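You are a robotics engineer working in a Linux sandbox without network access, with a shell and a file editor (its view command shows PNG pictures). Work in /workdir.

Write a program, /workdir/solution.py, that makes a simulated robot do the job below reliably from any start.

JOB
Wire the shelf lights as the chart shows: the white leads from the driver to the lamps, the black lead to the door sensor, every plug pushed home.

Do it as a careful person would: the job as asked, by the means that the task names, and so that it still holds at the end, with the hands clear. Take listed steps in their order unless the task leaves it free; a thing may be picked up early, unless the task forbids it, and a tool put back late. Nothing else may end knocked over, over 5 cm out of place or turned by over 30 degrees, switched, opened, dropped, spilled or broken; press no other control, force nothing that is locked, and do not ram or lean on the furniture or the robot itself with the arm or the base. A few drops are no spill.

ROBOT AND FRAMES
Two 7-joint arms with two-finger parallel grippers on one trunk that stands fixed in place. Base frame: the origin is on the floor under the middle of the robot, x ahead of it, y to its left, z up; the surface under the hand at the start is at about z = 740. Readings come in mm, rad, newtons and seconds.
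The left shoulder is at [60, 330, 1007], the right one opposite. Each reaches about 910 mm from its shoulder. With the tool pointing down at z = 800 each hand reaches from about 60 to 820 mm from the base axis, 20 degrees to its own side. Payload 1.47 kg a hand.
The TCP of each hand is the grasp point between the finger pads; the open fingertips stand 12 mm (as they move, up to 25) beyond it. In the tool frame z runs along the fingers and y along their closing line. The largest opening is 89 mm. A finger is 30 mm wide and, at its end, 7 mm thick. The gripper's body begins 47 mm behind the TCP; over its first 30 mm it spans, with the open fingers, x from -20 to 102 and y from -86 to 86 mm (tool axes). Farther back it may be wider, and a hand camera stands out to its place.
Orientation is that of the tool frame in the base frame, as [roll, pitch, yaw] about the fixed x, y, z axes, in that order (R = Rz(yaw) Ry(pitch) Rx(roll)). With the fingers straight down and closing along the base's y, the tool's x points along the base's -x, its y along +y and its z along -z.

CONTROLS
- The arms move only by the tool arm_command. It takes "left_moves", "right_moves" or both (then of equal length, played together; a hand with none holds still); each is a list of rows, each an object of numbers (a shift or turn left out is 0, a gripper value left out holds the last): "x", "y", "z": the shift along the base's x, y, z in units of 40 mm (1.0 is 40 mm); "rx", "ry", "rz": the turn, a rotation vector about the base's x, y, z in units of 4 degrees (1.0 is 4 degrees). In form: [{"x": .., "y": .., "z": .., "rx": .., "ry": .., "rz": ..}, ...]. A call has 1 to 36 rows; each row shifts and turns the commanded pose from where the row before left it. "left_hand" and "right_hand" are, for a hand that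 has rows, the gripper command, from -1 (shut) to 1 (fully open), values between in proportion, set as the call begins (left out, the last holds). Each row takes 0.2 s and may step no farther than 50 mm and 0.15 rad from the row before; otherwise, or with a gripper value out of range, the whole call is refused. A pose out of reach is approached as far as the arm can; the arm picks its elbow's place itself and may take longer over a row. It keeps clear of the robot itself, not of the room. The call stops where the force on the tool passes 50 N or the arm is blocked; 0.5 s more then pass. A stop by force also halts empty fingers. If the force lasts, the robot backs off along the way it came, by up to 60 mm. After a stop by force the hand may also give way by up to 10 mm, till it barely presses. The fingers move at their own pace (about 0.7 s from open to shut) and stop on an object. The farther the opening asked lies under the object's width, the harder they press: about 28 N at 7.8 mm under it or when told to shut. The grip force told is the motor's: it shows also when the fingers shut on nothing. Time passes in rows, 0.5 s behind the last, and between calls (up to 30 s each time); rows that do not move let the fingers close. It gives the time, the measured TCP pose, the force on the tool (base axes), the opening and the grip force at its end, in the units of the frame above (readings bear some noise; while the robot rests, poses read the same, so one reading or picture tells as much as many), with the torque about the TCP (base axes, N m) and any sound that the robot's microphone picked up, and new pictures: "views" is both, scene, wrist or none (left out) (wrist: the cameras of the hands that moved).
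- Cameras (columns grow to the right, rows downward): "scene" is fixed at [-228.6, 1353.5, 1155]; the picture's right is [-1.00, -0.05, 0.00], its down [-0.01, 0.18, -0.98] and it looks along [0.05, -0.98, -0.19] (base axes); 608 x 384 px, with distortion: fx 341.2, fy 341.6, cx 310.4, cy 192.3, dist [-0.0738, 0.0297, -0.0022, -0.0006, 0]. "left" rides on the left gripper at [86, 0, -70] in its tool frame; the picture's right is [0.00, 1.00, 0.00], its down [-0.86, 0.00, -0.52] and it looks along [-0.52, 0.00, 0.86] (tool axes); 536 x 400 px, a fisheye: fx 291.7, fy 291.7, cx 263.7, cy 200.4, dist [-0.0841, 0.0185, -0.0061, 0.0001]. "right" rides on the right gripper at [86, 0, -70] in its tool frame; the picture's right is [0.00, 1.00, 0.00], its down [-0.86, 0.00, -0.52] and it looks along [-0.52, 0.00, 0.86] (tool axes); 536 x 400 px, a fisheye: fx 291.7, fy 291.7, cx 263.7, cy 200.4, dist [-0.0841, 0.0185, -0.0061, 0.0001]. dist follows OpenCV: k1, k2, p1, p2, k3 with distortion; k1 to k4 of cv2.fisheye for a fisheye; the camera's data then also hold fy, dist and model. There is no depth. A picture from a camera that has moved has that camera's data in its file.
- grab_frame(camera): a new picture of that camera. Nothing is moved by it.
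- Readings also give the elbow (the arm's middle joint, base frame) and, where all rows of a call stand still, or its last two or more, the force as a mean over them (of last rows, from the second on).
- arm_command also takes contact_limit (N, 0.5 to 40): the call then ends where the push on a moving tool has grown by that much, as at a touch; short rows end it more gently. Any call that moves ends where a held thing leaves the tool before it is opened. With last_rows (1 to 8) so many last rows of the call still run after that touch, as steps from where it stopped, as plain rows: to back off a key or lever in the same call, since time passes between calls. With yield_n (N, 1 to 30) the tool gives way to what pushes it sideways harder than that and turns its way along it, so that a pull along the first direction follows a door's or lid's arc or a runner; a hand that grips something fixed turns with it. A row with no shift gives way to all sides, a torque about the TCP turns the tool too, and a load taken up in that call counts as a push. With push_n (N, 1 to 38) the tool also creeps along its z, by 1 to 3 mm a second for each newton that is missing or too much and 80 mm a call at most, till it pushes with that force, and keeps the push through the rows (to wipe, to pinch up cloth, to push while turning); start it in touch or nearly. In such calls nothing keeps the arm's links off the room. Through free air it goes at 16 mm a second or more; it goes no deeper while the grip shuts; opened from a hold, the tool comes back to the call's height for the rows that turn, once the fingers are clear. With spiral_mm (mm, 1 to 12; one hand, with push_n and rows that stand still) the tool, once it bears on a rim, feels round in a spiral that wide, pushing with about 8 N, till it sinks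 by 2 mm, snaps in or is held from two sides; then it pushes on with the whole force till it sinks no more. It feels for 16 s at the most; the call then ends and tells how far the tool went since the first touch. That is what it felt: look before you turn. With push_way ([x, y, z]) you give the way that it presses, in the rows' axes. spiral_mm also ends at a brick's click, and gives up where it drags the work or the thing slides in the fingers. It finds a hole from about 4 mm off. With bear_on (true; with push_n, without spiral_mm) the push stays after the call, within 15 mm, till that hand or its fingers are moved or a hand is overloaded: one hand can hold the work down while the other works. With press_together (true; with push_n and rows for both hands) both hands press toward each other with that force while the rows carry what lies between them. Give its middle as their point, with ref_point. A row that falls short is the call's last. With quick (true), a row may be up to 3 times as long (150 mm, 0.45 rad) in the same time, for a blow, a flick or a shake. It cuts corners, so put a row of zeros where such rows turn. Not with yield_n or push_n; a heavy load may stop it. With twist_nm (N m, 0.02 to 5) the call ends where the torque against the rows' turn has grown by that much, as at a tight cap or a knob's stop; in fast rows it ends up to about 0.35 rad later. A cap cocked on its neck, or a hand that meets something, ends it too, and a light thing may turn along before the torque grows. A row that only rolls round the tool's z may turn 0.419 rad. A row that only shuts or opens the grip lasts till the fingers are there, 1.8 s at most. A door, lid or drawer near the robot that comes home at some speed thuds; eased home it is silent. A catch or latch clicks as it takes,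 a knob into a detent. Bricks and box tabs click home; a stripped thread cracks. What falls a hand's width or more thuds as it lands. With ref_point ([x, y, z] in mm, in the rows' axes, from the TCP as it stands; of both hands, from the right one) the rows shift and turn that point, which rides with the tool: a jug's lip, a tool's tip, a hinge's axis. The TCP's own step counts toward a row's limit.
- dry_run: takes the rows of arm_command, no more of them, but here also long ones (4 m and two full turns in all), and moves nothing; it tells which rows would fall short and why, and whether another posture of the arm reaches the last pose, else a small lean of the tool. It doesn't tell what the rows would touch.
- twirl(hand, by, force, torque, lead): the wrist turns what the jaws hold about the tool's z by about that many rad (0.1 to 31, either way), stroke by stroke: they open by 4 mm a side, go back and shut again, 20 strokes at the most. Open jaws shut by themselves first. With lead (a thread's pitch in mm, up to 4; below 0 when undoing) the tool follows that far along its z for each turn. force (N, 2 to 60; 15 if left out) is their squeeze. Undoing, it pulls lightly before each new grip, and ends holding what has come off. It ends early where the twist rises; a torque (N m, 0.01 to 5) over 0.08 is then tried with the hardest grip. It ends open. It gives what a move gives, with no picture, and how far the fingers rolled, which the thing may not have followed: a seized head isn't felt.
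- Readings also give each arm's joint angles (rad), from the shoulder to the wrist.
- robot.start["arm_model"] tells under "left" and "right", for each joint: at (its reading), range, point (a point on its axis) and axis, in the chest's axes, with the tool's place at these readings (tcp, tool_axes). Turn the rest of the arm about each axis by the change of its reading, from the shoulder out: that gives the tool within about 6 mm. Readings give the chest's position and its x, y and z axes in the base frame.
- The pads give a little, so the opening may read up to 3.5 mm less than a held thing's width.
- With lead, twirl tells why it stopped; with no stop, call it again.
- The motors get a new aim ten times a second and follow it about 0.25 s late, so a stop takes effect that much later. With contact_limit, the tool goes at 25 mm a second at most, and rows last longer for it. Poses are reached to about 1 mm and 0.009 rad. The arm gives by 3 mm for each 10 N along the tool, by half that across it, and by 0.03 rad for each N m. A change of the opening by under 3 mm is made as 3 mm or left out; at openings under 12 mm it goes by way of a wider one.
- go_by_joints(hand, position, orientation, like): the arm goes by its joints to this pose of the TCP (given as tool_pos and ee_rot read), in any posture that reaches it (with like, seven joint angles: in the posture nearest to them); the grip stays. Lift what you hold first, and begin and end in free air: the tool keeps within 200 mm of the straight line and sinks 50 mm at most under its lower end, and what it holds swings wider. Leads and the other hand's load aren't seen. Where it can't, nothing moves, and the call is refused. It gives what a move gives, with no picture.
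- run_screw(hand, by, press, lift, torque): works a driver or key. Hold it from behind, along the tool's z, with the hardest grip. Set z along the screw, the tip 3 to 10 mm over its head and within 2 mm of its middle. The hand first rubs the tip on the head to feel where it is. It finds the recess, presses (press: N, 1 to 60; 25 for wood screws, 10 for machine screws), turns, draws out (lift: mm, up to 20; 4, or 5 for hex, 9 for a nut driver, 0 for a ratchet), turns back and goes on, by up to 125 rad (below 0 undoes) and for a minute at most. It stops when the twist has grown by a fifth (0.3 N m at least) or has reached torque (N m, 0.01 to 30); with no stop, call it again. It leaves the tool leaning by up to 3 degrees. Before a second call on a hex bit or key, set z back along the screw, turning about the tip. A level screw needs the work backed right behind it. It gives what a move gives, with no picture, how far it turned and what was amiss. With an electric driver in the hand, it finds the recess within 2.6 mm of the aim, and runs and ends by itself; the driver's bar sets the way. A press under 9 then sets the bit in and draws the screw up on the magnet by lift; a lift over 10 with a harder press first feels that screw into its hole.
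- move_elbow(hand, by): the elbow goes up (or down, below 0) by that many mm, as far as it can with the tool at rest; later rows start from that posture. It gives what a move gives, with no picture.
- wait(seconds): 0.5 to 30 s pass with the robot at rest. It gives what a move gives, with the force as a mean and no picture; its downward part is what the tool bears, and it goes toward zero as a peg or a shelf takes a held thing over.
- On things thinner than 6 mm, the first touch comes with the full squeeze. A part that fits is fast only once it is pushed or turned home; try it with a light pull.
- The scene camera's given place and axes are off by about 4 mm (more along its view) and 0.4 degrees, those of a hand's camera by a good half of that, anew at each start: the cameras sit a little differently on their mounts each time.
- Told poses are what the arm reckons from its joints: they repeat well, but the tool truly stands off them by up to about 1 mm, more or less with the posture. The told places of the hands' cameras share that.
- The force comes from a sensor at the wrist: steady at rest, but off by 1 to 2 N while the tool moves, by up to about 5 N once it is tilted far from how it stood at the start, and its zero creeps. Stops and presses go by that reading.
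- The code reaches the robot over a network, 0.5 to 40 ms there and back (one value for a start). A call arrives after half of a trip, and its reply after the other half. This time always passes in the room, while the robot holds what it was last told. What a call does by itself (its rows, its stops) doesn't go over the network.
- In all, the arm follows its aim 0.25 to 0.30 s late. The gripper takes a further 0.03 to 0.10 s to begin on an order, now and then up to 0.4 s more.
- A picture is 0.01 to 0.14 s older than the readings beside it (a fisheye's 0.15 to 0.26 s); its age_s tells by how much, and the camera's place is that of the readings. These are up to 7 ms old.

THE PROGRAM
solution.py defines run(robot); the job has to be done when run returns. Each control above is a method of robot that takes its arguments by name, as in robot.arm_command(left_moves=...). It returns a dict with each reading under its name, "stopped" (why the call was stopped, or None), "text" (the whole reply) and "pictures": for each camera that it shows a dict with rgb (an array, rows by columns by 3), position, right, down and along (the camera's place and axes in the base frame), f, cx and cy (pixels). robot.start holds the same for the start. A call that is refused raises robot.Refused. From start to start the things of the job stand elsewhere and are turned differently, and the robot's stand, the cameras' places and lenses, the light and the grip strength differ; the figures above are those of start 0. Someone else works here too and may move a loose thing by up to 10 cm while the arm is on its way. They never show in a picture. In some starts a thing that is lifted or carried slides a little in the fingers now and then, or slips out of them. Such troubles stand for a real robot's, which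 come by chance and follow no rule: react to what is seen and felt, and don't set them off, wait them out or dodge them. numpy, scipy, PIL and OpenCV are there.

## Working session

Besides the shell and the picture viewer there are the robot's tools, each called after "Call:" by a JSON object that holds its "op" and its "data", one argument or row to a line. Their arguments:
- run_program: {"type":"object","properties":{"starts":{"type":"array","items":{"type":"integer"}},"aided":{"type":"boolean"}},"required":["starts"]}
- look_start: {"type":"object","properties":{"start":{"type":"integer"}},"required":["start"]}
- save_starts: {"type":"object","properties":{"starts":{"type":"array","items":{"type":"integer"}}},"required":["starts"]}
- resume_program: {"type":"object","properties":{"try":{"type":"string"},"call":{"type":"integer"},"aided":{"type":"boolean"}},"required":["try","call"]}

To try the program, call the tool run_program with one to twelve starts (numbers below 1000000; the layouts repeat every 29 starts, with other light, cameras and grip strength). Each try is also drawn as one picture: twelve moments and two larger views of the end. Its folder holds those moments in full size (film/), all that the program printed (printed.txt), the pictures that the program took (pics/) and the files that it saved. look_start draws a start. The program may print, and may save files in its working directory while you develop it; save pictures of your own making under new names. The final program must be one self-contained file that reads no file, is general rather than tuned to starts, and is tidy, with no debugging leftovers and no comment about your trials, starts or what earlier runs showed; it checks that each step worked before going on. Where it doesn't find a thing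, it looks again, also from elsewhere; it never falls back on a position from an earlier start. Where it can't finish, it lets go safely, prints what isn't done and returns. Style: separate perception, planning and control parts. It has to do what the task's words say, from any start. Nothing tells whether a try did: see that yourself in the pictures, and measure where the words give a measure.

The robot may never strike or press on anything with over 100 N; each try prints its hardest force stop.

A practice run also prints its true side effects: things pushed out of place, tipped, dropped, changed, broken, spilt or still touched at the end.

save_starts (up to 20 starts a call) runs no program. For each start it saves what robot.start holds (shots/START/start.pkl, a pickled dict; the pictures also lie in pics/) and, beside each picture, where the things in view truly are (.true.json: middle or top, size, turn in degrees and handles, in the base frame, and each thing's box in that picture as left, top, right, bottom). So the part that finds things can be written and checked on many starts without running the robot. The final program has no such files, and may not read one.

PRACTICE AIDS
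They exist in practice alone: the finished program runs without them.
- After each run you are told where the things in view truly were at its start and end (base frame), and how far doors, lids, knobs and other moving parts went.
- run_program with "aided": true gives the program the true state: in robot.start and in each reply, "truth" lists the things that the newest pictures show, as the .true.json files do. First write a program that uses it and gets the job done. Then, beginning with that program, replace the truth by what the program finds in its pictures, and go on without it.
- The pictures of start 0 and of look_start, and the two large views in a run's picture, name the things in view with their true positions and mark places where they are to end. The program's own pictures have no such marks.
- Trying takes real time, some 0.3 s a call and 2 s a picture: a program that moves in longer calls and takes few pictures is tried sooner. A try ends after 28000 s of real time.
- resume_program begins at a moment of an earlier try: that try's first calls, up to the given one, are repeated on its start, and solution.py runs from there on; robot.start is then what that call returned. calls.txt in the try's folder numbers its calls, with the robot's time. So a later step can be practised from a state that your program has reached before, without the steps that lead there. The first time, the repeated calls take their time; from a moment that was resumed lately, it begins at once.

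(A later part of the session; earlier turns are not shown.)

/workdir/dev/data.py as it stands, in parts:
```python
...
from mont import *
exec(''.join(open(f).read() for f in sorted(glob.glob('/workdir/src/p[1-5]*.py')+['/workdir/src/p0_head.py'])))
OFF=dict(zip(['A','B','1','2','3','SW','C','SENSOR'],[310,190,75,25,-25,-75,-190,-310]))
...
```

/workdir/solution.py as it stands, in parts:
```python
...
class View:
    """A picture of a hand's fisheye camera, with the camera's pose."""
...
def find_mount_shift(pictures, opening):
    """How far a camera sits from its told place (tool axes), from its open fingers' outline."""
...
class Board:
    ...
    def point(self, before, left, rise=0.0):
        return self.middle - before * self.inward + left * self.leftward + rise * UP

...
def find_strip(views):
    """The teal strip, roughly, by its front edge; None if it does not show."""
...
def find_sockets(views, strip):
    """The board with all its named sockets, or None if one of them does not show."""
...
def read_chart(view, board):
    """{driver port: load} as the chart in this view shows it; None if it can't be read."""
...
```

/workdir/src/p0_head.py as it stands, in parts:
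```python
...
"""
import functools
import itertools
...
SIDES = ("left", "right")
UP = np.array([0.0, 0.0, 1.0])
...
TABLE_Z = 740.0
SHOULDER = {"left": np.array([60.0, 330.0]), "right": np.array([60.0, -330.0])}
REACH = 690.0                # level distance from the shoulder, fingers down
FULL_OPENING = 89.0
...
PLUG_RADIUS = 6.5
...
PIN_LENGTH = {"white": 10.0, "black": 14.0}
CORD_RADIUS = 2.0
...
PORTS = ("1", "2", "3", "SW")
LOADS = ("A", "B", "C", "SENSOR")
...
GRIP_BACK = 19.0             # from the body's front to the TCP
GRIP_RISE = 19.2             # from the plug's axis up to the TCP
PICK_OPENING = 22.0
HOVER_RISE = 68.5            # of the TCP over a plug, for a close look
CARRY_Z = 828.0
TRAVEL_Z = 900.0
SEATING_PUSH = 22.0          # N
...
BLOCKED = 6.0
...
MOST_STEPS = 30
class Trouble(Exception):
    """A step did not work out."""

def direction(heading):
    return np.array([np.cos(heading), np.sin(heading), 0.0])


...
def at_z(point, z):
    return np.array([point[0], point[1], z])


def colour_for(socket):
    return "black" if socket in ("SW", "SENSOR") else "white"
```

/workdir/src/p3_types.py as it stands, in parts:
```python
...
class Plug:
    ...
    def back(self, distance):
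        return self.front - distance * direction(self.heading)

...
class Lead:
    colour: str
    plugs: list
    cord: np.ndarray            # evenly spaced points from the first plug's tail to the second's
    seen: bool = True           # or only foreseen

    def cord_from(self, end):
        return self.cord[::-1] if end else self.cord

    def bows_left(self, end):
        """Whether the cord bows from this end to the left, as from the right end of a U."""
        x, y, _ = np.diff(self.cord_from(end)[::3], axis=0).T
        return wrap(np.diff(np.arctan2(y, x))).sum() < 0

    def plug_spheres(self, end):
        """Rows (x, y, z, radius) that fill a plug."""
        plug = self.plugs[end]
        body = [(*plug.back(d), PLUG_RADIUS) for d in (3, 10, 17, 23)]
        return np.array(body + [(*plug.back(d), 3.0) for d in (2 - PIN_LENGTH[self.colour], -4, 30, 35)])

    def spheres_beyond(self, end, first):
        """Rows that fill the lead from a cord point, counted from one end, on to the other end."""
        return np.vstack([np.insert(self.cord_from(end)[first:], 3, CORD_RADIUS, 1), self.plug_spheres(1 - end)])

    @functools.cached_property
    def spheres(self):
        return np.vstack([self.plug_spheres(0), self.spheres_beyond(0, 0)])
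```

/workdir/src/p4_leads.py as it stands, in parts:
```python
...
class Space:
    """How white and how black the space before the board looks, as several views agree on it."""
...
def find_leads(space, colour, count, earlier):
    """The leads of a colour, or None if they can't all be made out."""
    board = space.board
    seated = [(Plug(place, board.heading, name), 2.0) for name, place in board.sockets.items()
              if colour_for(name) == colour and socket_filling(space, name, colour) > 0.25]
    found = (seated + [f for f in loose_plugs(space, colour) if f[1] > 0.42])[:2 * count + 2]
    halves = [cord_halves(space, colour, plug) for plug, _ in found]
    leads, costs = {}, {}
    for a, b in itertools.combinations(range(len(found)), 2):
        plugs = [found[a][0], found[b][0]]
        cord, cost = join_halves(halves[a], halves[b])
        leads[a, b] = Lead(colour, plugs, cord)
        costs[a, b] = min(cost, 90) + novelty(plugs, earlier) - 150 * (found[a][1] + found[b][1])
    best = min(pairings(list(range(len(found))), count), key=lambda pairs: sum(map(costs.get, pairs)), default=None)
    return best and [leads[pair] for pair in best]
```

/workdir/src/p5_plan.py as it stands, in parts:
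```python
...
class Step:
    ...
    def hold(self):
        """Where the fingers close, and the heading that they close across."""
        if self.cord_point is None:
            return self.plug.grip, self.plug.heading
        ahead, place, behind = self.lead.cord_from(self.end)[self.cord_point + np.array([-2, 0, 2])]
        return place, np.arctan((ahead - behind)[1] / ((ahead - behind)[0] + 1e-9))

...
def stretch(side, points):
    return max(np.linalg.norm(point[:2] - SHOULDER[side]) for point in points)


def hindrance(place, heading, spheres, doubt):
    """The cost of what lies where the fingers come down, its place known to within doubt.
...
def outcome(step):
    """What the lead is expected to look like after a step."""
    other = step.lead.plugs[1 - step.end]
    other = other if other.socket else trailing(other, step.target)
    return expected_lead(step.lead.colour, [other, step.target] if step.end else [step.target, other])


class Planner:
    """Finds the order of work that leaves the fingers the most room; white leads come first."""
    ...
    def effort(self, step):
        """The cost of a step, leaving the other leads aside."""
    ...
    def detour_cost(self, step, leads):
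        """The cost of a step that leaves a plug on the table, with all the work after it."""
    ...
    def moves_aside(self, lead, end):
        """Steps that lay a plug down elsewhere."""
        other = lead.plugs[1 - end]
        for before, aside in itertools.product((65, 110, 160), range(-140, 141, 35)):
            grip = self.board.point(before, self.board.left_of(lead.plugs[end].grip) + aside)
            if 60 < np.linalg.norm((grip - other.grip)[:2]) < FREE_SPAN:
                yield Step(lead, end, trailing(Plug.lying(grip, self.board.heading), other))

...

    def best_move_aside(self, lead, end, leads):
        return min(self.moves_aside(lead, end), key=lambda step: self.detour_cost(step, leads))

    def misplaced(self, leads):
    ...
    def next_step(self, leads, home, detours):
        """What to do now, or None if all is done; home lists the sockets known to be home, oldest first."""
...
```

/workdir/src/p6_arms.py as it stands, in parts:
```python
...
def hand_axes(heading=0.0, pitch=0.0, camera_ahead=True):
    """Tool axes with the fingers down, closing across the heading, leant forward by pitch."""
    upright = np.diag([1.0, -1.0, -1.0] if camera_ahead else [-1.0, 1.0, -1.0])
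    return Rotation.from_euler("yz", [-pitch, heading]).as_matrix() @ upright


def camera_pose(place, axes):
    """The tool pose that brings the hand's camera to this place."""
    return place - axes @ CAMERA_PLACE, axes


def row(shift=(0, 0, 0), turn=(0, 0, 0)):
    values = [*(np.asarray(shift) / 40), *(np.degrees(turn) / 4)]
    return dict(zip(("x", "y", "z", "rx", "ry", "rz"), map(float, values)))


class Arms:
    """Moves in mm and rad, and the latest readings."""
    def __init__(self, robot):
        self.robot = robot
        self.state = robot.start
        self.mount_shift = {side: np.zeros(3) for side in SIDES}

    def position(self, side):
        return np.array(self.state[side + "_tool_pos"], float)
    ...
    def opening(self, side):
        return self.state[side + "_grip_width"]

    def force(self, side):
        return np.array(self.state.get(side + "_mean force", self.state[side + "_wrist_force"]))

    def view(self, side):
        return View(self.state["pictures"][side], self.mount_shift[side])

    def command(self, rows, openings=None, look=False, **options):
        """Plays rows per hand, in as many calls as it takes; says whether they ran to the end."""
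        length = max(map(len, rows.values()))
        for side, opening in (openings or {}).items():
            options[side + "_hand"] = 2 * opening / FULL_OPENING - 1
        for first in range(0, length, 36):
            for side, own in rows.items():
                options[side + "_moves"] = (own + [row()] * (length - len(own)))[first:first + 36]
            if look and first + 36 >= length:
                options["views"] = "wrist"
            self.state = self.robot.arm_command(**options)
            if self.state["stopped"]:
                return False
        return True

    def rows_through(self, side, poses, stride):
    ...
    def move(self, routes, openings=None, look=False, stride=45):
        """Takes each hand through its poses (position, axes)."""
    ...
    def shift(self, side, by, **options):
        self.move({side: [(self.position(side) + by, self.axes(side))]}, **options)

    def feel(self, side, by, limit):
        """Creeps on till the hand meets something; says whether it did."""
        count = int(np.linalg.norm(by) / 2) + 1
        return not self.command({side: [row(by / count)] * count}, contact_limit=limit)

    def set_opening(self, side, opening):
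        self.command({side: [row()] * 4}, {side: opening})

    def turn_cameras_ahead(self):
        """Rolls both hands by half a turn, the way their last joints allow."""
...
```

```bash
cd /workdir && python3 - <<'EOF'
s=open('src/p6_arms.py').read()
s=s.replace('''        self.mount_shift = {side: np.zeros(3) for side in SIDES}
''','''        self.mount_shift = {side: np.zeros(3) for side in SIDES}
        self.sounds = []
''')
s=s.replace('''    def force(self, side):
        return np.array(self.state.get(side + "_mean force", self.state[side + "_wrist_force"]))

''','''    def heard(self, sound, since):
        return any(sound in sounds for sounds in self.sounds[since:])

''')
s=s.replace('''            self.state = self.robot.arm_command(**options)
''','''            self.state = self.robot.arm_command(**options)
            self.sounds.append(self.state.get("heard") or "")
''')
old=s[s.index("    def feel(self"):s.index("    def set_opening")]
s=s.replace(old,'''    def feel(self, side, position, axes):
        """Creeps to a pose, slowly at the last, and stops at a touch; says whether it touched."""
        way = position - self.position(side)
        last = way * min(0.9, 14 / (np.linalg.norm(way) + 1e-9))
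        rows = self.rows_through(side, [(position - last, axes)], 5) + [row(last / 6)] * 6
        return not self.command({side: rows}, contact_limit=3)

    def push(self, side, way, force, **options):
        self.command({side: [row()] * 3}, push_n=force, push_way=[float(v) for v in way], **options)

''')
open('src/p6_arms.py','w').write(s)
EOF
cat > src/p7_job.py <<'EOF'
# =============================================================================
# Control: looking round
# =============================================================================

def look_from(arms, board, before, lefts, rise, pitch, camera_ahead):
    """Brings both hands' cameras to places over the bench; their pictures."""
    axes = hand_axes(board.heading, np.radians(pitch), camera_ahead)
    arms.move({side: [camera_pose(board.point(before, left, rise), axes)] for side, left in zip(SIDES, lefts)},
              dict.fromkeys(SIDES, FULL_OPENING), look=True)
    return [(side, arms.state["pictures"][side]) for side in SIDES]


def search_strip(arms):
    strip = find_strip([arms.view(side) for side in SIDES])
    for ahead in (380, 480, 280):
        if strip is None:
            arms.move({side: [(np.array([ahead, SHOULDER[side][1] * 0.7, 1100.0]), hand_axes(0, 0.3, False))]
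                       for side in SIDES}, look=True)
            strip = find_strip([arms.view(side) for side in SIDES])
    if strip is None:
        raise Trouble("the strip with the driver and the lamps was not found")
    return strip


def survey_board(arms):
    """The board with its sockets, and the wiring that the chart asks for."""
    strip = search_strip(arms)
    board = wiring = None
    chart_pictures, socket_pictures = [], []
    for nearer, aside in ((0, 0), (20, 45), (-15, -45)):
        if wiring is None:
            chart_pictures = look_from(arms, strip, 40 - nearer, (140 + aside, aside - 140), 340, 25, False)
        if board is None:
            for lefts in ((250 + aside, aside - 20), (30 + aside, aside - 250)):
                socket_pictures += look_from(arms, strip, 130 - nearer / 2, lefts, 155, 28, False)
            for side in SIDES:
                own = [picture for hand, picture in socket_pictures + chart_pictures if hand == side]
                arms.mount_shift[side] = find_mount_shift(own, arms.opening(side))
            board = find_sockets(arms.views(socket_pictures), strip)
        if wiring is None:
            views = arms.views(chart_pictures)
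            wiring = next(filter(None, (read_chart(some, strip) for some in (views, views[:1], views[1:]))), None)
    if board is None or wiring is None:
        raise Trouble("the chart could not be read" if board else "not all sockets were found")
    upright = hand_axes(board.heading, 0, False)
    arms.move({side: [(board.point(160, left, 260), upright)] for side, left in zip(SIDES, (200, -200))})
    arms.turn_cameras_ahead()
    return board, wiring


def survey_leads(arms, board, wiring, earlier):
    """All leads as they lie now; where they don't show plainly, it looks from more places."""
    pictures, leads = [], None
    for before, rise, pitch, wide, narrow in ((90, 340, 12, 280, 90), (170, 270, 25, 360, 0), (40, 300, 0, 200, 150)):
        for lefts in ((wide, -narrow - 0), (narrow, -wide)) if narrow else ((wide, 0), (0, -wide)):
            pictures += look_from(arms, board, before, lefts, rise, pitch, True)
        space = Space(arms.views(pictures), board)
        found = [find_leads(space, colour, sum(colour_for(port) == colour for port in wiring),
                            [lead for lead in earlier if lead.colour == colour]) for colour in PIN_LENGTH]
        if all(found):
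            leads = tuple(itertools.chain(*found))
            if max(lead.doubt for lead in leads) < 1:
                break
    if leads is None:
        raise Trouble("not all leads could be made out")
    return leads


# =============================================================================
# Control: handling the plugs
# =============================================================================

class Hand:
    """One hand at work on one end of a lead."""

    def __init__(self, arms, side, board):
        self.arms, self.side, self.board = arms, side, board
        self.rise = GRIP_RISE   # from what it holds up to the TCP

    @property
    def position(self):
        return self.arms.position(self.side)

    def hover(self, place, heading):
        """Comes to stand over a place, with the other hand out of the way."""
        other, axes = SIDES[self.side == "left"], hand_axes(heading)
        parked = np.array([300.0, 1.5 * SHOULDER[other][1], 1020.0]), hand_axes()
        self.arms.move({self.side: [(at_z(place, TRAVEL_Z), axes), (place + HOVER_RISE * UP, axes)], other: [parked]},
                       {self.side: PICK_OPENING}, look=True)

    def close_on(self, place, heading, width):
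        """Lets the fingers down over a thing of this width, and shuts them on it."""
        self.arms.feel(self.side, place + GRIP_RISE * UP, hand_axes(heading))
        self.rise = self.position[2] - place[2]
        if self.rise > GRIP_RISE + 4.5:
            raise NoHold("something is in the fingers' way")
        self.arms.set_opening(self.side, 0)
        if not width - 3.5 < self.arms.opening(self.side) < width + 1:
            raise NoHold(f"the fingers closed to {self.arms.opening(self.side)} mm")

    def take_plug(self, plug, colour):
        self.hover(plug.grip, plug.heading)
        if plug.socket:
            place = plug.back(GRIP_BACK + 3)
        else:
            near, likeness = find_plug_near(self.arms.view(self.side), plug, colour)
            if likeness < 0.45 or np.linalg.norm(near.grip - plug.grip) > 10:
                raise NoHold("the plug isn't where it was seen")
            plug, place = near, near.grip
        self.close_on(place, plug.heading, 2 * PLUG_RADIUS)

    def take_cord(self, place, heading):
        place = at_z(place, TABLE_Z + PLUG_RADIUS)
        self.hover(place, heading)
        self.close_on(place, heading, 2 * CORD_RADIUS + 0.5)

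    def check_hold(self):
        if abs(self.arms.opening(self.side) - 2 * PLUG_RADIUS) > 1.5:
            raise Trouble("the plug has slipped")

    def carry(self, place, heading):
        """Lifts the plug over the other leads and brings it over a place."""
        self.arms.move({self.side: [(at_z(self.position, CARRY_Z), self.arms.axes(self.side))]}, stride=20)
        self.arms.move({self.side: [(at_z(place, CARRY_Z), hand_axes(heading))]}, stride=25)
        self.check_hold()

    def lay_down(self, plug):
        self.carry(plug.grip, plug.heading)
        self.arms.feel(self.side, plug.grip + (self.rise + 0.5) * UP, hand_axes(plug.heading))

    def drag(self, by):
        """Draws the cord along just over the table."""
        axes = self.arms.axes(self.side)
        self.arms.shift(self.side, 5 * UP)
        self.arms.command({self.side: self.arms.rows_through(self.side, [(self.position + by, axes)], 5)},
                          contact_limit=6)

    def draw_back(self, distance):
        """Backs the plug straight away from the sockets, to this distance before them."""
        by = max(0, distance + GRIP_BACK - self.board.before(self.position))
        self.arms.move({self.side: [(self.position - by * self.board.inward, hand_axes(self.board.heading))]}, stride=6)

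    def push_in(self):
        """Pushes the plug whose pin stands at a socket's mouth; says whether it snapped home."""
        inward, start, since = self.board.inward, self.position, len(self.arms.sounds)

        def entered():
            return (self.position - start) @ inward > 3

        self.arms.push(self.side, inward, 8)
        if not entered():
            self.arms.push(self.side, inward, SEATING_PUSH, spiral_mm=5)
        for force in (SEATING_PUSH, SEATING_PUSH + 5):
            if entered() and not self.arms.heard("snap", since):
                self.arms.push(self.side, inward, force)
        return self.arms.heard("snap", since)

    def plug_in(self, target, colour):
        """Carries the held plug to a socket and pushes it home; says whether that worked."""
        axes, inward, pin = hand_axes(target.heading), self.board.inward, PIN_LENGTH[colour]
        home = target.grip + self.rise * UP
        self.carry(home - (pin + 31) * inward, target.heading)
        self.arms.move({self.side: [(home - (pin + 31) * inward, axes)]}, stride=25)
        for higher in (0, 3):
            self.arms.move({self.side: [(home - (pin + 14) * inward + higher * UP, axes)]}, look=True, stride=12)
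            self.check_hold()
            if self.arms.feel(self.side, home + higher * UP, axes) and self.push_in():
                return True
            self.draw_back(pin + 14)
        self.draw_back(pin + 31)
        return False

    def let_go(self):
        self.arms.set_opening(self.side, PICK_OPENING)
        self.arms.move({self.side: [(at_z(self.position, TRAVEL_Z - 30), self.arms.axes(self.side))]})

    def give_up(self):
        """Leaves whatever is still held on the table, and gets clear."""
        if 1.5 < self.arms.opening(self.side) < PICK_OPENING - 3 and self.position[2] > TABLE_Z + 40:
            with contextlib.suppress(Trouble):
                self.draw_back(60)
                self.arms.feel(self.side, at_z(self.position, TABLE_Z + PLUG_RADIUS + self.rise + 1), self.arms.axes(self.side))
        self.let_go()


# =============================================================================
# The job
# =============================================================================

class Job:
    def __init__(self, arms):
        self.arms = arms
        self.board, self.wiring = survey_board(arms)
        self.leads = ()         # as last seen, or as foreseen after the last step
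        self.home = []          # sockets whose plug is known to be home, oldest first
        self.missed = []
        self.detours = 0

    def look(self):
        """Brings the knowledge of the leads up to date."""
        since = len(self.arms.sounds)
        self.leads = survey_leads(self.arms, self.board, self.wiring, self.leads)
        filled = {plug.socket for lead in self.leads for plug in lead.plugs}
        popped = self.arms.heard("pop", self.quiet_since)
        self.home = [] if popped and filled >= set(self.home) else [name for name in self.home if name in filled]
        self.quiet_since = since

    def carry_out(self, step, hand, planner):
        """Does a step; returns what was done, which may be less than was planned."""
        lead, plug, target = step.lead, step.plug, step.target
        if step.cord_point is not None:
            hand.take_cord(*step.hold())
            hand.drag(at_z(target.grip - plug.grip, 0))
            return step
        hand.take_plug(plug, lead.colour)
        if plug.socket and plug.socket == target.socket:
            self.arms.push(hand.side, self.board.inward, SEATING_PUSH)
            self.home.append(plug.socket)
            return step
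        if plug.socket:
            hand.draw_back(PIN_LENGTH[lead.colour] + 31)
        if target.socket:
            if hand.plug_in(target, lead.colour):
                self.home.append(target.socket)
                return step
            step = planner.best_move_aside(lead, step.end, self.leads, hand.side)
        hand.lay_down(step.target)
        return step

    def work(self):
        """Goes on step by step till every plug is home; says whether that came about."""
        for _ in range(MOST_STEPS):
            self.look()
            planner = Planner(self.board, self.wiring, self.missed)
            step = planner.next_step(self.leads, self.home, self.detours)
            if step is None:
                return True
            hand = Hand(self.arms, step.hand(), self.board)
            try:
                done = self.carry_out(step, hand, planner)
                self.leads = tuple(outcome(done) if lead is done.lead else lead for lead in self.leads)
                self.detours += done.target.socket is None
                hand.let_go()
            except (Trouble, self.arms.robot.Refused) as trouble:
                print(f"Trying again: {trouble}")
                if isinstance(trouble, NoHold):
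                    self.missed.append(step.hold()[0])
                hand.give_up()
        return False


def run(robot):
    arms, job = Arms(robot), None
    try:
        job = Job(arms)
        if job.work():
            print("All leads are wired as the chart shows, and every plug is home.")
            return
    except (Trouble, robot.Refused) as trouble:
        print(f"Stopped: {trouble}")
    home = job.home if job else []
    print("Not done: no plug is known to be home in", ", ".join(name for name in PORTS + LOADS if name not in home))
EOF
python3 - <<'EOF'
s=open('src/p7_job.py').read()
s=s.replace('''    for before, rise, pitch, wide, narrow in ((90, 340, 12, 280, 90), (170, 270, 25, 360, 0), (40, 300, 0, 200, 150)):
        for lefts in ((wide, -narrow - 0), (narrow, -wide)) if narrow else ((wide, 0), (0, -wide)):
''','''    for before, rise, pitch, wide, narrow in ((90, 340, 12, 280, 90), (170, 270, 25, 360, -20), (40, 300, 0, 200, 130)):
        for lefts in ((wide, -narrow), (narrow, -wide)):
''')
s=s.replace('''        self.detours = 0
''','''        self.detours = 0
        self.quiet_since = 0
''')
open('src/p7_job.py','w').write(s)
s=open('src/p6_arms.py').read()
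s=s.replace('''    def command(self''','''    def views(self, pictures):
        return [View(picture, self.mount_shift[side]) for side, picture in pictures]

    def command(self''')
open('src/p6_arms.py','w').write(s)
s=open('src/p0_head.py').read()
s=s.replace('import functools','import contextlib\nimport functools')
s=s.replace('''def direction(''','''class NoHold(Trouble):
    """The fingers could not get hold of a thing."""


def direction(''')
open('src/p0_head.py','w').write(s)
s=open('src/p3_types.py').read()
s=s.replace("    seen: bool = True           # or only foreseen\n","    seen: bool = True           # or only foreseen\n    doubt: float = 0.0          # over 1 where the pictures don't show it plainly\n")
open('src/p3_types.py','w').write(s)
s=open('src/p4_leads.py').read()
s=s.replace("leads[a, b] = Lead(colour, plugs, cord)","leads[a, b] = Lead(colour, plugs, cord, doubt=max(cost / 45, 0.5 / min(found[a][1], found[b][1])))")
open('src/p4_leads.py','w').write(s)
s=open('src/p5_plan.py').read()
s=s.replace('''    def best_move_aside(self, lead, end, leads):
        return min(self.moves_aside(lead, end), key=lambda step: self.detour_cost(step, leads))
''','''    def best_move_aside(self, lead, end, leads, side=None):
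        return min(self.moves_aside(lead, end), key=lambda step: self.detour_cost(step, leads)
                   + BLOCKED * (stretch(side or step.hand(), step.way()) > REACH))
''')
open('src/p5_plan.py','w').write(s)
EOF
cat > dev/logwrap.py <<'EOF'


# ---- development only: log every reply
import pickle as _pickle, time as _time, traceback as _tb, sys as _sys
class _Logged:
    def __init__(s, robot):
        s._r = robot; s.start = robot.start; s.Refused = robot.Refused; s.log = [('start', robot.start)]; s.notes = []
    def __getattr__(s, name):
        f = getattr(s._r, name)
        def g(**k):
            r = f(**k)
            fr = _sys._getframe(1); names = []
            while fr and len(names) < 5:
                if fr.f_code.co_name not in ('command', 'g', '_run', 'run', '<module>'): names.append(fr.f_code.co_name)
                if fr.f_code.co_name == 'run': break
                fr = fr.f_back
            hands = '+'.join(h for h in ('left', 'right') if h + '_moves' in k)
            s.log.append((f"{hands} {'<'.join(names[:3])}", r))
            return r
        return g
def _plain(p): return dict(front=p.front, heading=p.heading, socket=p.socket)
def _note(kind, **k): LOG.notes.append((len(LOG.log) - 1, kind, k))
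_sb = survey_board
def survey_board(arms):
    b, w = _sb(arms); _note('board', middle=b.middle, heading=b.heading, sockets=b.sockets, wiring=w, shift=arms.mount_shift); return b, w
_ns = Planner.next_step
def _next(self, leads, home, *a):
    _note('leads', leads=[dict(colour=l.colour, plugs=[_plain(p) for p in l.plugs], cord=l.cord, doubt=l.doubt) for l in leads], home=list(home))
    st = _ns(self, leads, home, *a)
    if st: _note('step', lead=leads.index(st.lead), end=st.end, plug=_plain(st.plug), target=_plain(st.target), cord=st.cord_point, hold=st.hold(), hand=st.hand(),
                 cost=self.effort(st) + hindrance(*st.hold(), np.vstack([x.spheres for x in leads if x is not st.lead]), 1.5))
    return st
Planner.next_step = _next
_fp = find_plug_near
def find_plug_near(v, g, c):
    p, s = _fp(v, g, c); _note('near', plug=_plain(p), off=p.grip - g.grip, score=s); return p, s
_print = print
def print(*a):
    _note('print', text=' '.join(map(str, a))); _print(f'@{len(LOG.log) - 1}', ' '.join(map(str, a))[:110 if 'Traceback' not in str(a[0]) else 2000])
_run = run
def run(robot):
    lg = _Logged(robot)
    globals()['LOG'] = lg
    try:
        _run(lg)
    except Exception:
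        print(_tb.format_exc())
    finally:
        _pickle.dump(lg.log, open('log.pkl', 'wb')); _pickle.dump(lg.notes, open('notes.pkl', 'wb'))
EOF
cat > build.sh <<'EOF'
#!/bin/sh
cd /workdir; if [ "$1" = final ]; then cat src/p[0-9]*.py > solution.py; else cat src/p[0-9]*.py dev/logwrap.py > solution.py; fi; python3 -c "import ast;ast.parse(open('solution.py').read())"; python3 -m pyflakes solution.py 2>/dev/null
EOF
chmod +x build.sh; ./build.sh
```

```text
(no output)
```

Call:
{"op": "run_program", "data": {
  "starts": [9,12]
}}

```text
start 9: the program ran to its end; ended at 477 s after 161 calls; force stops 0; side effects: none; picture: runs/012_start9/film.png
truly, at the start (base frame, mm): white lead middle [327.0, -109.0, 743.0]; white lead plug middle [447.0, -46.0, 746.0], turned -89.0 degrees; white lead plug middle [449.0, -166.0, 746.0], turned -89.0 degrees; white lead middle [321.0, 198.0, 743.0]; white lead plug middle [427.0, 280.0, 746.0], turned -79.0 degrees; white lead plug middle [450.0, 162.0, 746.0], turned -79.0 degrees; white lead middle [292.0, 23.0, 743.0]; white lead plug middle [389.0, 116.0, 746.0], turned -73.0 degrees; white lead plug middle [425.0, 1.0, 746.0], turned -73.0 degrees; black lead middle [244.0, -262.0, 742.0]; black lead plug middle [380.0, -258.0, 746.0], turned -114.0 degrees; black lead plug middle [331.0, -367.0, 746.0], turned -114.0 degrees; wiring chart middle [751.0, 56.0, 873.0], turned -97.0 degrees
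truly, at the end (base frame, mm): white lead middle [383.0, -106.0, 762.0]; white lead plug middle [486.0, 25.0, 783.0], turned -90.0 degrees; white lead plug middle [486.0, -240.0, 784.0], turned -89.0 degrees; white lead middle [386.0, 118.0, 765.0]; white lead plug middle [486.0, 260.0, 783.0], turned -89.0 degrees; white lead plug middle [486.0, -25.0, 783.0], turned -90.0 degrees; white lead middle [375.0, 28.0, 760.0]; white lead plug middle [486.0, 140.0, 783.0], turned -90.0 degrees; white lead plug middle [486.0, -75.0, 783.0], turned -90.0 degrees; black lead middle [378.0, -241.0, 760.0]; black lead plug middle [488.0, -125.0, 783.0], turned -90.0 degrees; black lead plug middle [488.0, -360.0, 783.0], turned -90.0 degrees; wiring chart middle [751.0, 56.0, 873.0], turned -97.0 degrees
@161 All leads are wired as the chart shows, and every plug is home.

start 12: the program ran to its end; ended at 313 s after 129 calls; force stops 0; side effects: none; picture: runs/012_start12/film.png
truly, at the start (base frame, mm): white lead middle [309.0, -174.0, 743.0]; white lead plug middle [442.0, -158.0, 746.0], turned -110.0 degrees; white lead plug middle [402.0, -271.0, 746.0], turned -110.0 degrees; white lead middle [267.0, 14.0, 744.0]; white lead plug middle [375.0, 89.0, 746.0], turned -82.0 degrees; white lead plug middle [398.0, -33.0, 746.0], turned -87.0 degrees; white lead middle [324.0, 6.0, 743.0]; white lead plug middle [452.0, 36.0, 746.0], turned -102.0 degrees; white lead plug middle [429.0, -82.0, 746.0], turned -103.0 degrees; black lead middle [278.0, -470.0, 743.0]; black lead plug middle [407.0, -424.0, 746.0], turned -96.0 degrees; black lead plug middle [394.0, -543.0, 746.0], turned -96.0 degrees; wiring chart middle [761.0, -144.0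, 873.0], turned -87.0 degrees
truly, at the end (base frame, mm): white lead middle [383.0, -207.0, 759.0]; white lead plug middle [486.0, -75.0, 783.0], turned -89.0 degrees; white lead plug middle [486.0, -340.0, 782.0], turned -90.0 degrees; white lead middle [387.0, 18.0, 765.0]; white lead plug middle [486.0, 160.0, 784.0], turned -90.0 degrees; white lead plug middle [486.0, -125.0, 783.0], turned -90.0 degrees; white lead middle [375.0, -70.0, 761.0]; white lead plug middle [486.0, 40.0, 783.0], turned -90.0 degrees; white lead plug middle [486.0, -175.0, 783.0], turned -89.0 degrees; black lead middle [378.0, -342.0, 760.0]; black lead plug middle [488.0, -225.0, 783.0], turned -90.0 degrees; black lead plug middle [488.0, -460.0, 783.0], turned -90.0 degrees
@129 All leads are wired as the chart shows, and every plug is home.
```

View /workdir/runs/012_start9/film.png

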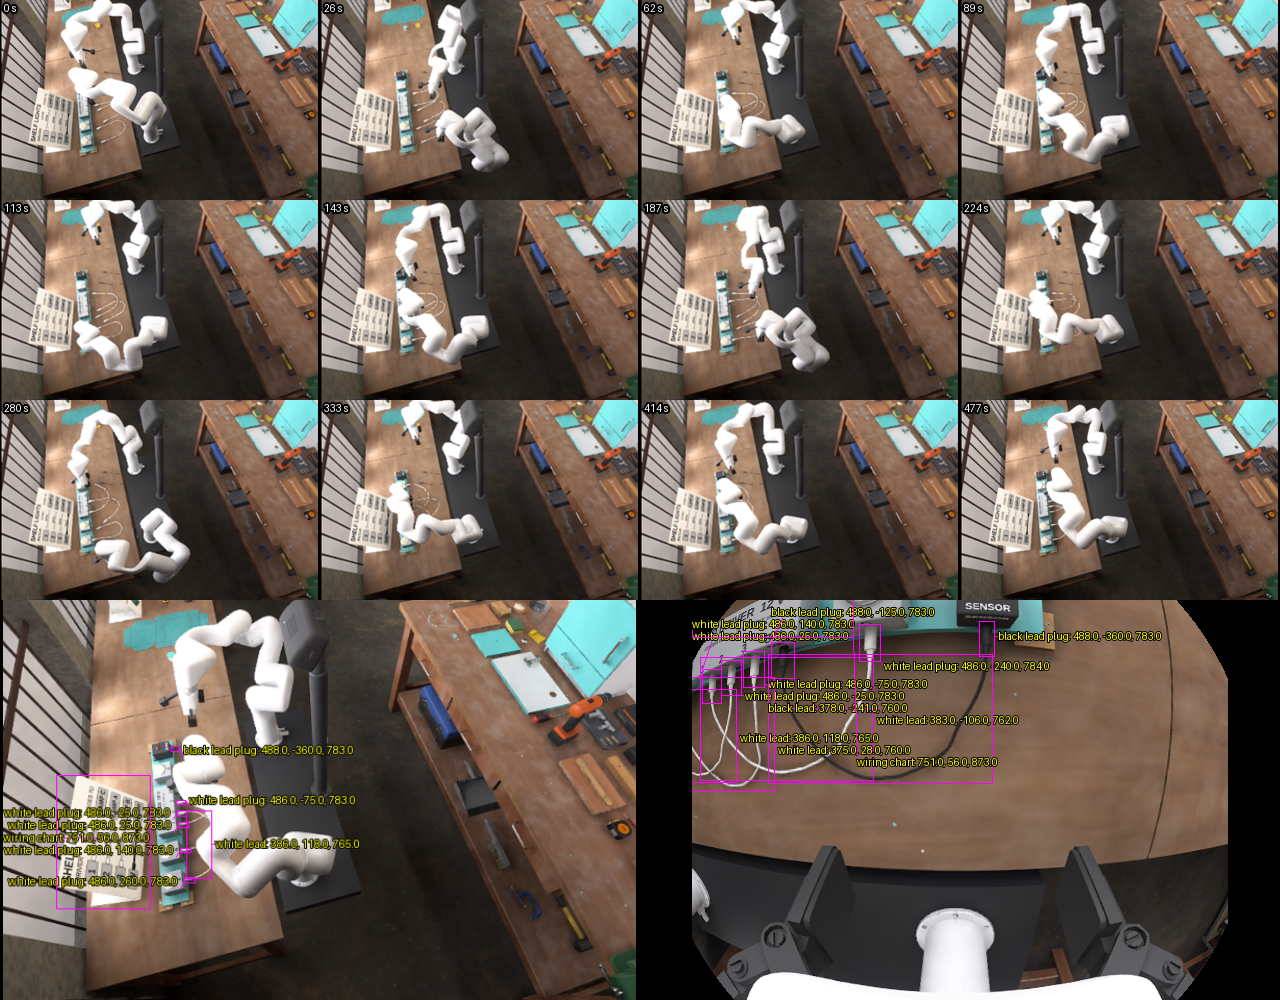

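```bash
cd /workdir && cat > dev/steps.py <<'EOF'
import sys,pickle,numpy as np
for path in sys.argv[1:]:
    log=pickle.load(open(path+'/log.pkl','rb')); notes=pickle.load(open(path+'/notes.pkl','rb'))
    print('==',path)
    b=[k for _,t,k in notes if t=='board']
    if not b: print(notes); continue
    m=b[0]['middle']; rel=lambda p:'[%.0f,%.0f]'%(m[0]-p[0],p[1]-m[1])
    st=[n for n,(i,t,k) in enumerate(notes) if t=='leads']+[len(notes)]
    for a,z in zip(st,st[1:]):
        i0=notes[a][0]; i1=notes[z][0] if z<len(notes) else len(log)-1
        o=f"@{i0} d{max(l['doubt'] for l in notes[a][2]['leads']):.1f} "
        for i,t,k in notes[a+1:z]:
            if t=='step': o+=f"{k['hand'][0]} {k['plug']['socket'] or rel(k['hold'][0])}{np.degrees(k['hold'][1]):.0f}° {'~%d'%k['cord'] if k['cord'] else ''}>{k['target']['socket'] or rel(k['target']['front'])} c{k['cost']:.1f} "
            if t=='near': o+=f"n{np.linalg.norm(k['off']):.0f}/{k['score']:.1f} "
            if t=='print': o+='!'+k['text'][:70]+' '
        prev=None
        for j in range(i0+1,i1+1):
            tag,r=log[j]; h=tag.split(' ')[0]
            if h in('left','right'):
                x=m[0]-r[h+'_tool_pos'][0]
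                if 'set_opening<close_on' in tag: o+=f"z{r[h+'_tool_pos'][2]:.0f} w{r[h+'_grip_width']} "
                if 'feel<plug_in' in tag: o+=f"| t{x:.1f} "
                if ' push<' in tag: o+=f"{'S' if r['stopped'] and ('sank' in r['stopped'] or 'felt' in r['stopped']) or any('too' in q and 'touch' in q for q in r) else 'p'}{x:.1f}({r['clock']-log[j-1][1]['clock']:.0f}s,{np.degrees(r[h+'_ee_rot'][1]):.0f}°) "
            if r.get('heard'): o+=f"*{r['heard']}{'' if r['heard']=='snap' else j} "
        print(o)
EOF
python3 dev/steps.py runs/012_*
```

```text
== runs/012_start12
@7 d0.7 r [76,70]-12° >[46,-76] c0.5 n1/1.0 z766 w12.8 
@17 d0.7 r [63,-6]-19° >1 c0.3 n1/1.0 z766 w12.8 | t28.8 p26.6(1s,1°) S19.1(3s,2°) *snap 
@31 d0.7 r [106,115]10° >2 c0.4 n1/1.0 z766 w12.8 | t29.0 p26.6(1s,1°) S19.4(4s,2°) *snap 
@45 d0.7 r [61,-69]-28° >3 c0.2 n2/1.0 z766 w12.8 | t29.3 p27.8(1s,0°) S19.5(4s,3°) *snap 
@59 d0.6 l [128,238]39° >A c0.4 n1/0.9 z766 w12.8 | t30.4 p27.7(1s,1°) S20.1(8s,2°) *snap 
@73 d0.6 l [49,185]20° >B c0.2 n2/1.1 z766 w12.8 | t29.8 p28.4(1s,1°) S20.7(3s,2°) *snap 
@87 d0.7 r [102,-120]-23° >C c0.4 n2/1.0 z766 w12.8 | t30.2 p27.0(1s,0°) p19.9(1s,1°) *snap 
@101 d0.7 r [100,-273]-7° >SW c1.4 n2/1.0 z766 w12.8 | t32.0 p27.9(1s,0°) p20.2(1s,1°) *snap 
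@115 d0.7 r [108,-382]-59° >SENSOR c0.4 n3/1.0 z765 w12.8 | t32.7 p30.4(1s,1°) S19.5(3s,3°) *snap 
@129 d0.6 !All leads are wired as the chart shows, and every plug is home. 
== runs/012_start9
@11 d1.1 l [58,3]0° >[47,113] c0.4 n3/1.1 z766 w12.8 
@25 d1.1 l [76,328]11° >A c0.2 n2/1.0 z765 w12.8 | t29.3 p26.8(1s,1°) S19.0(3s,3°) *snap 
@43 d1.2 r [79,49]17° >3 c0.3 n2/1.0 z766 w12.8 | t27.8 p26.0(1s,0°) S18.5(3s,3°) *snap 
@61 d1.2 l [63,106]21° >1 c0.2 n1/1.0 z766 w12.8 | t27.9 p25.5(1s,1°) S18.0(3s,2°) *snap 
@79 d1.2 r [54,-116]-15° >C c0.3 n2/1.0 z765 w12.8 | t27.9 p25.6(1s,0°) S17.5(4s,3°) *snap 
@97 d1.2 l [53,210]12° >2 c0.6 n2/0.9 z766 w12.8 | t29.8 p27.2(1s,1°) S19.2(3s,3°) *snap 
@115 d1.1 l [113,164]29° >B c0.3 n1/1.0 z766 w12.8 | t29.0 p26.4(1s,0°) S17.8(3s,3°) *snap 
@133 d1.1 r [125,-205]-24° >SW c0.6 n1/1.0 z766 w12.8 | t30.5 p27.5(1s,0°) p18.3(1s,0°) *snap 
@147 d0.6 r [170,-311]-57° >SENSOR c0.5 n2/1.0 z766 w12.8 | t31.3 p27.7(1s,-0°) p20.2(1s,0°) *snap 
@161 d0.4 !All leads are wired as the chart shows, and every plug is home. 
```

```bash
cd /workdir && ls runs/012_start9 runs/012_start9/film | head -40; python3 - <<'EOF'
import pickle
for i,t,k in pickle.load(open('runs/012_start9/notes.pkl','rb')):
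    if t=='leads': print([round(l['doubt'],2) for l in k['leads']])
s=open('src/p4_leads.py').read()
s=s.replace("leads[a, b] = Lead(colour, plugs, cord, doubt=max(cost / 45, 0.5 / min(found[a][1], found[b][1])))",
"doubt = max(cost / 45 * (count > 1), 0.5 / min(found[a][1], found[b][1]))\n        leads[a, b] = Lead(colour, plugs, cord, doubt=doubt)")
open('src/p4_leads.py','w').write(s)
EOF
./build.sh
```

```text
runs/012_start9:
calls.txt
film
film.png
log.pkl
notes.pkl
pics
printed.txt
solution.py

runs/012_start9/film:
00_0s.png
01_26s.png
02_62s.png
03_89s.png
04_113s.png
05_143s.png
06_187s.png
07_224s.png
08_280s.png
09_333s.png
10_414s.png
11_477s.png
[np.float64(0.54), np.float64(0.55), np.float64(0.57), np.float64(1.13)]
[np.float64(0.54), np.float64(0.55), np.float64(0.56), np.float64(1.14)]
[np.float64(0.56), np.float64(0.55), np.float64(0.57), np.float64(1.23)]
[np.float64(0.54), np.float64(0.54), np.float64(0.55), np.float64(1.18)]
[np.float64(0.55), np.float64(0.57), np.float64(0.56), np.float64(1.16)]
[np.float64(0.32), np.float64(0.55), np.float64(0.54), np.float64(1.2)]
[np.float64(0.33), np.float64(0.37), np.float64(0.56), np.float64(1.09)]
[np.float64(0.33), np.float64(0.35), np.float64(0.39), np.float64(1.13)]
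[np.float64(0.35), np.float64(0.3), np.float64(0.37), np.float64(0.57)]
[np.float64(0.36), np.float64(0.29), np.float64(0.37), np.float64(0.45)]
```

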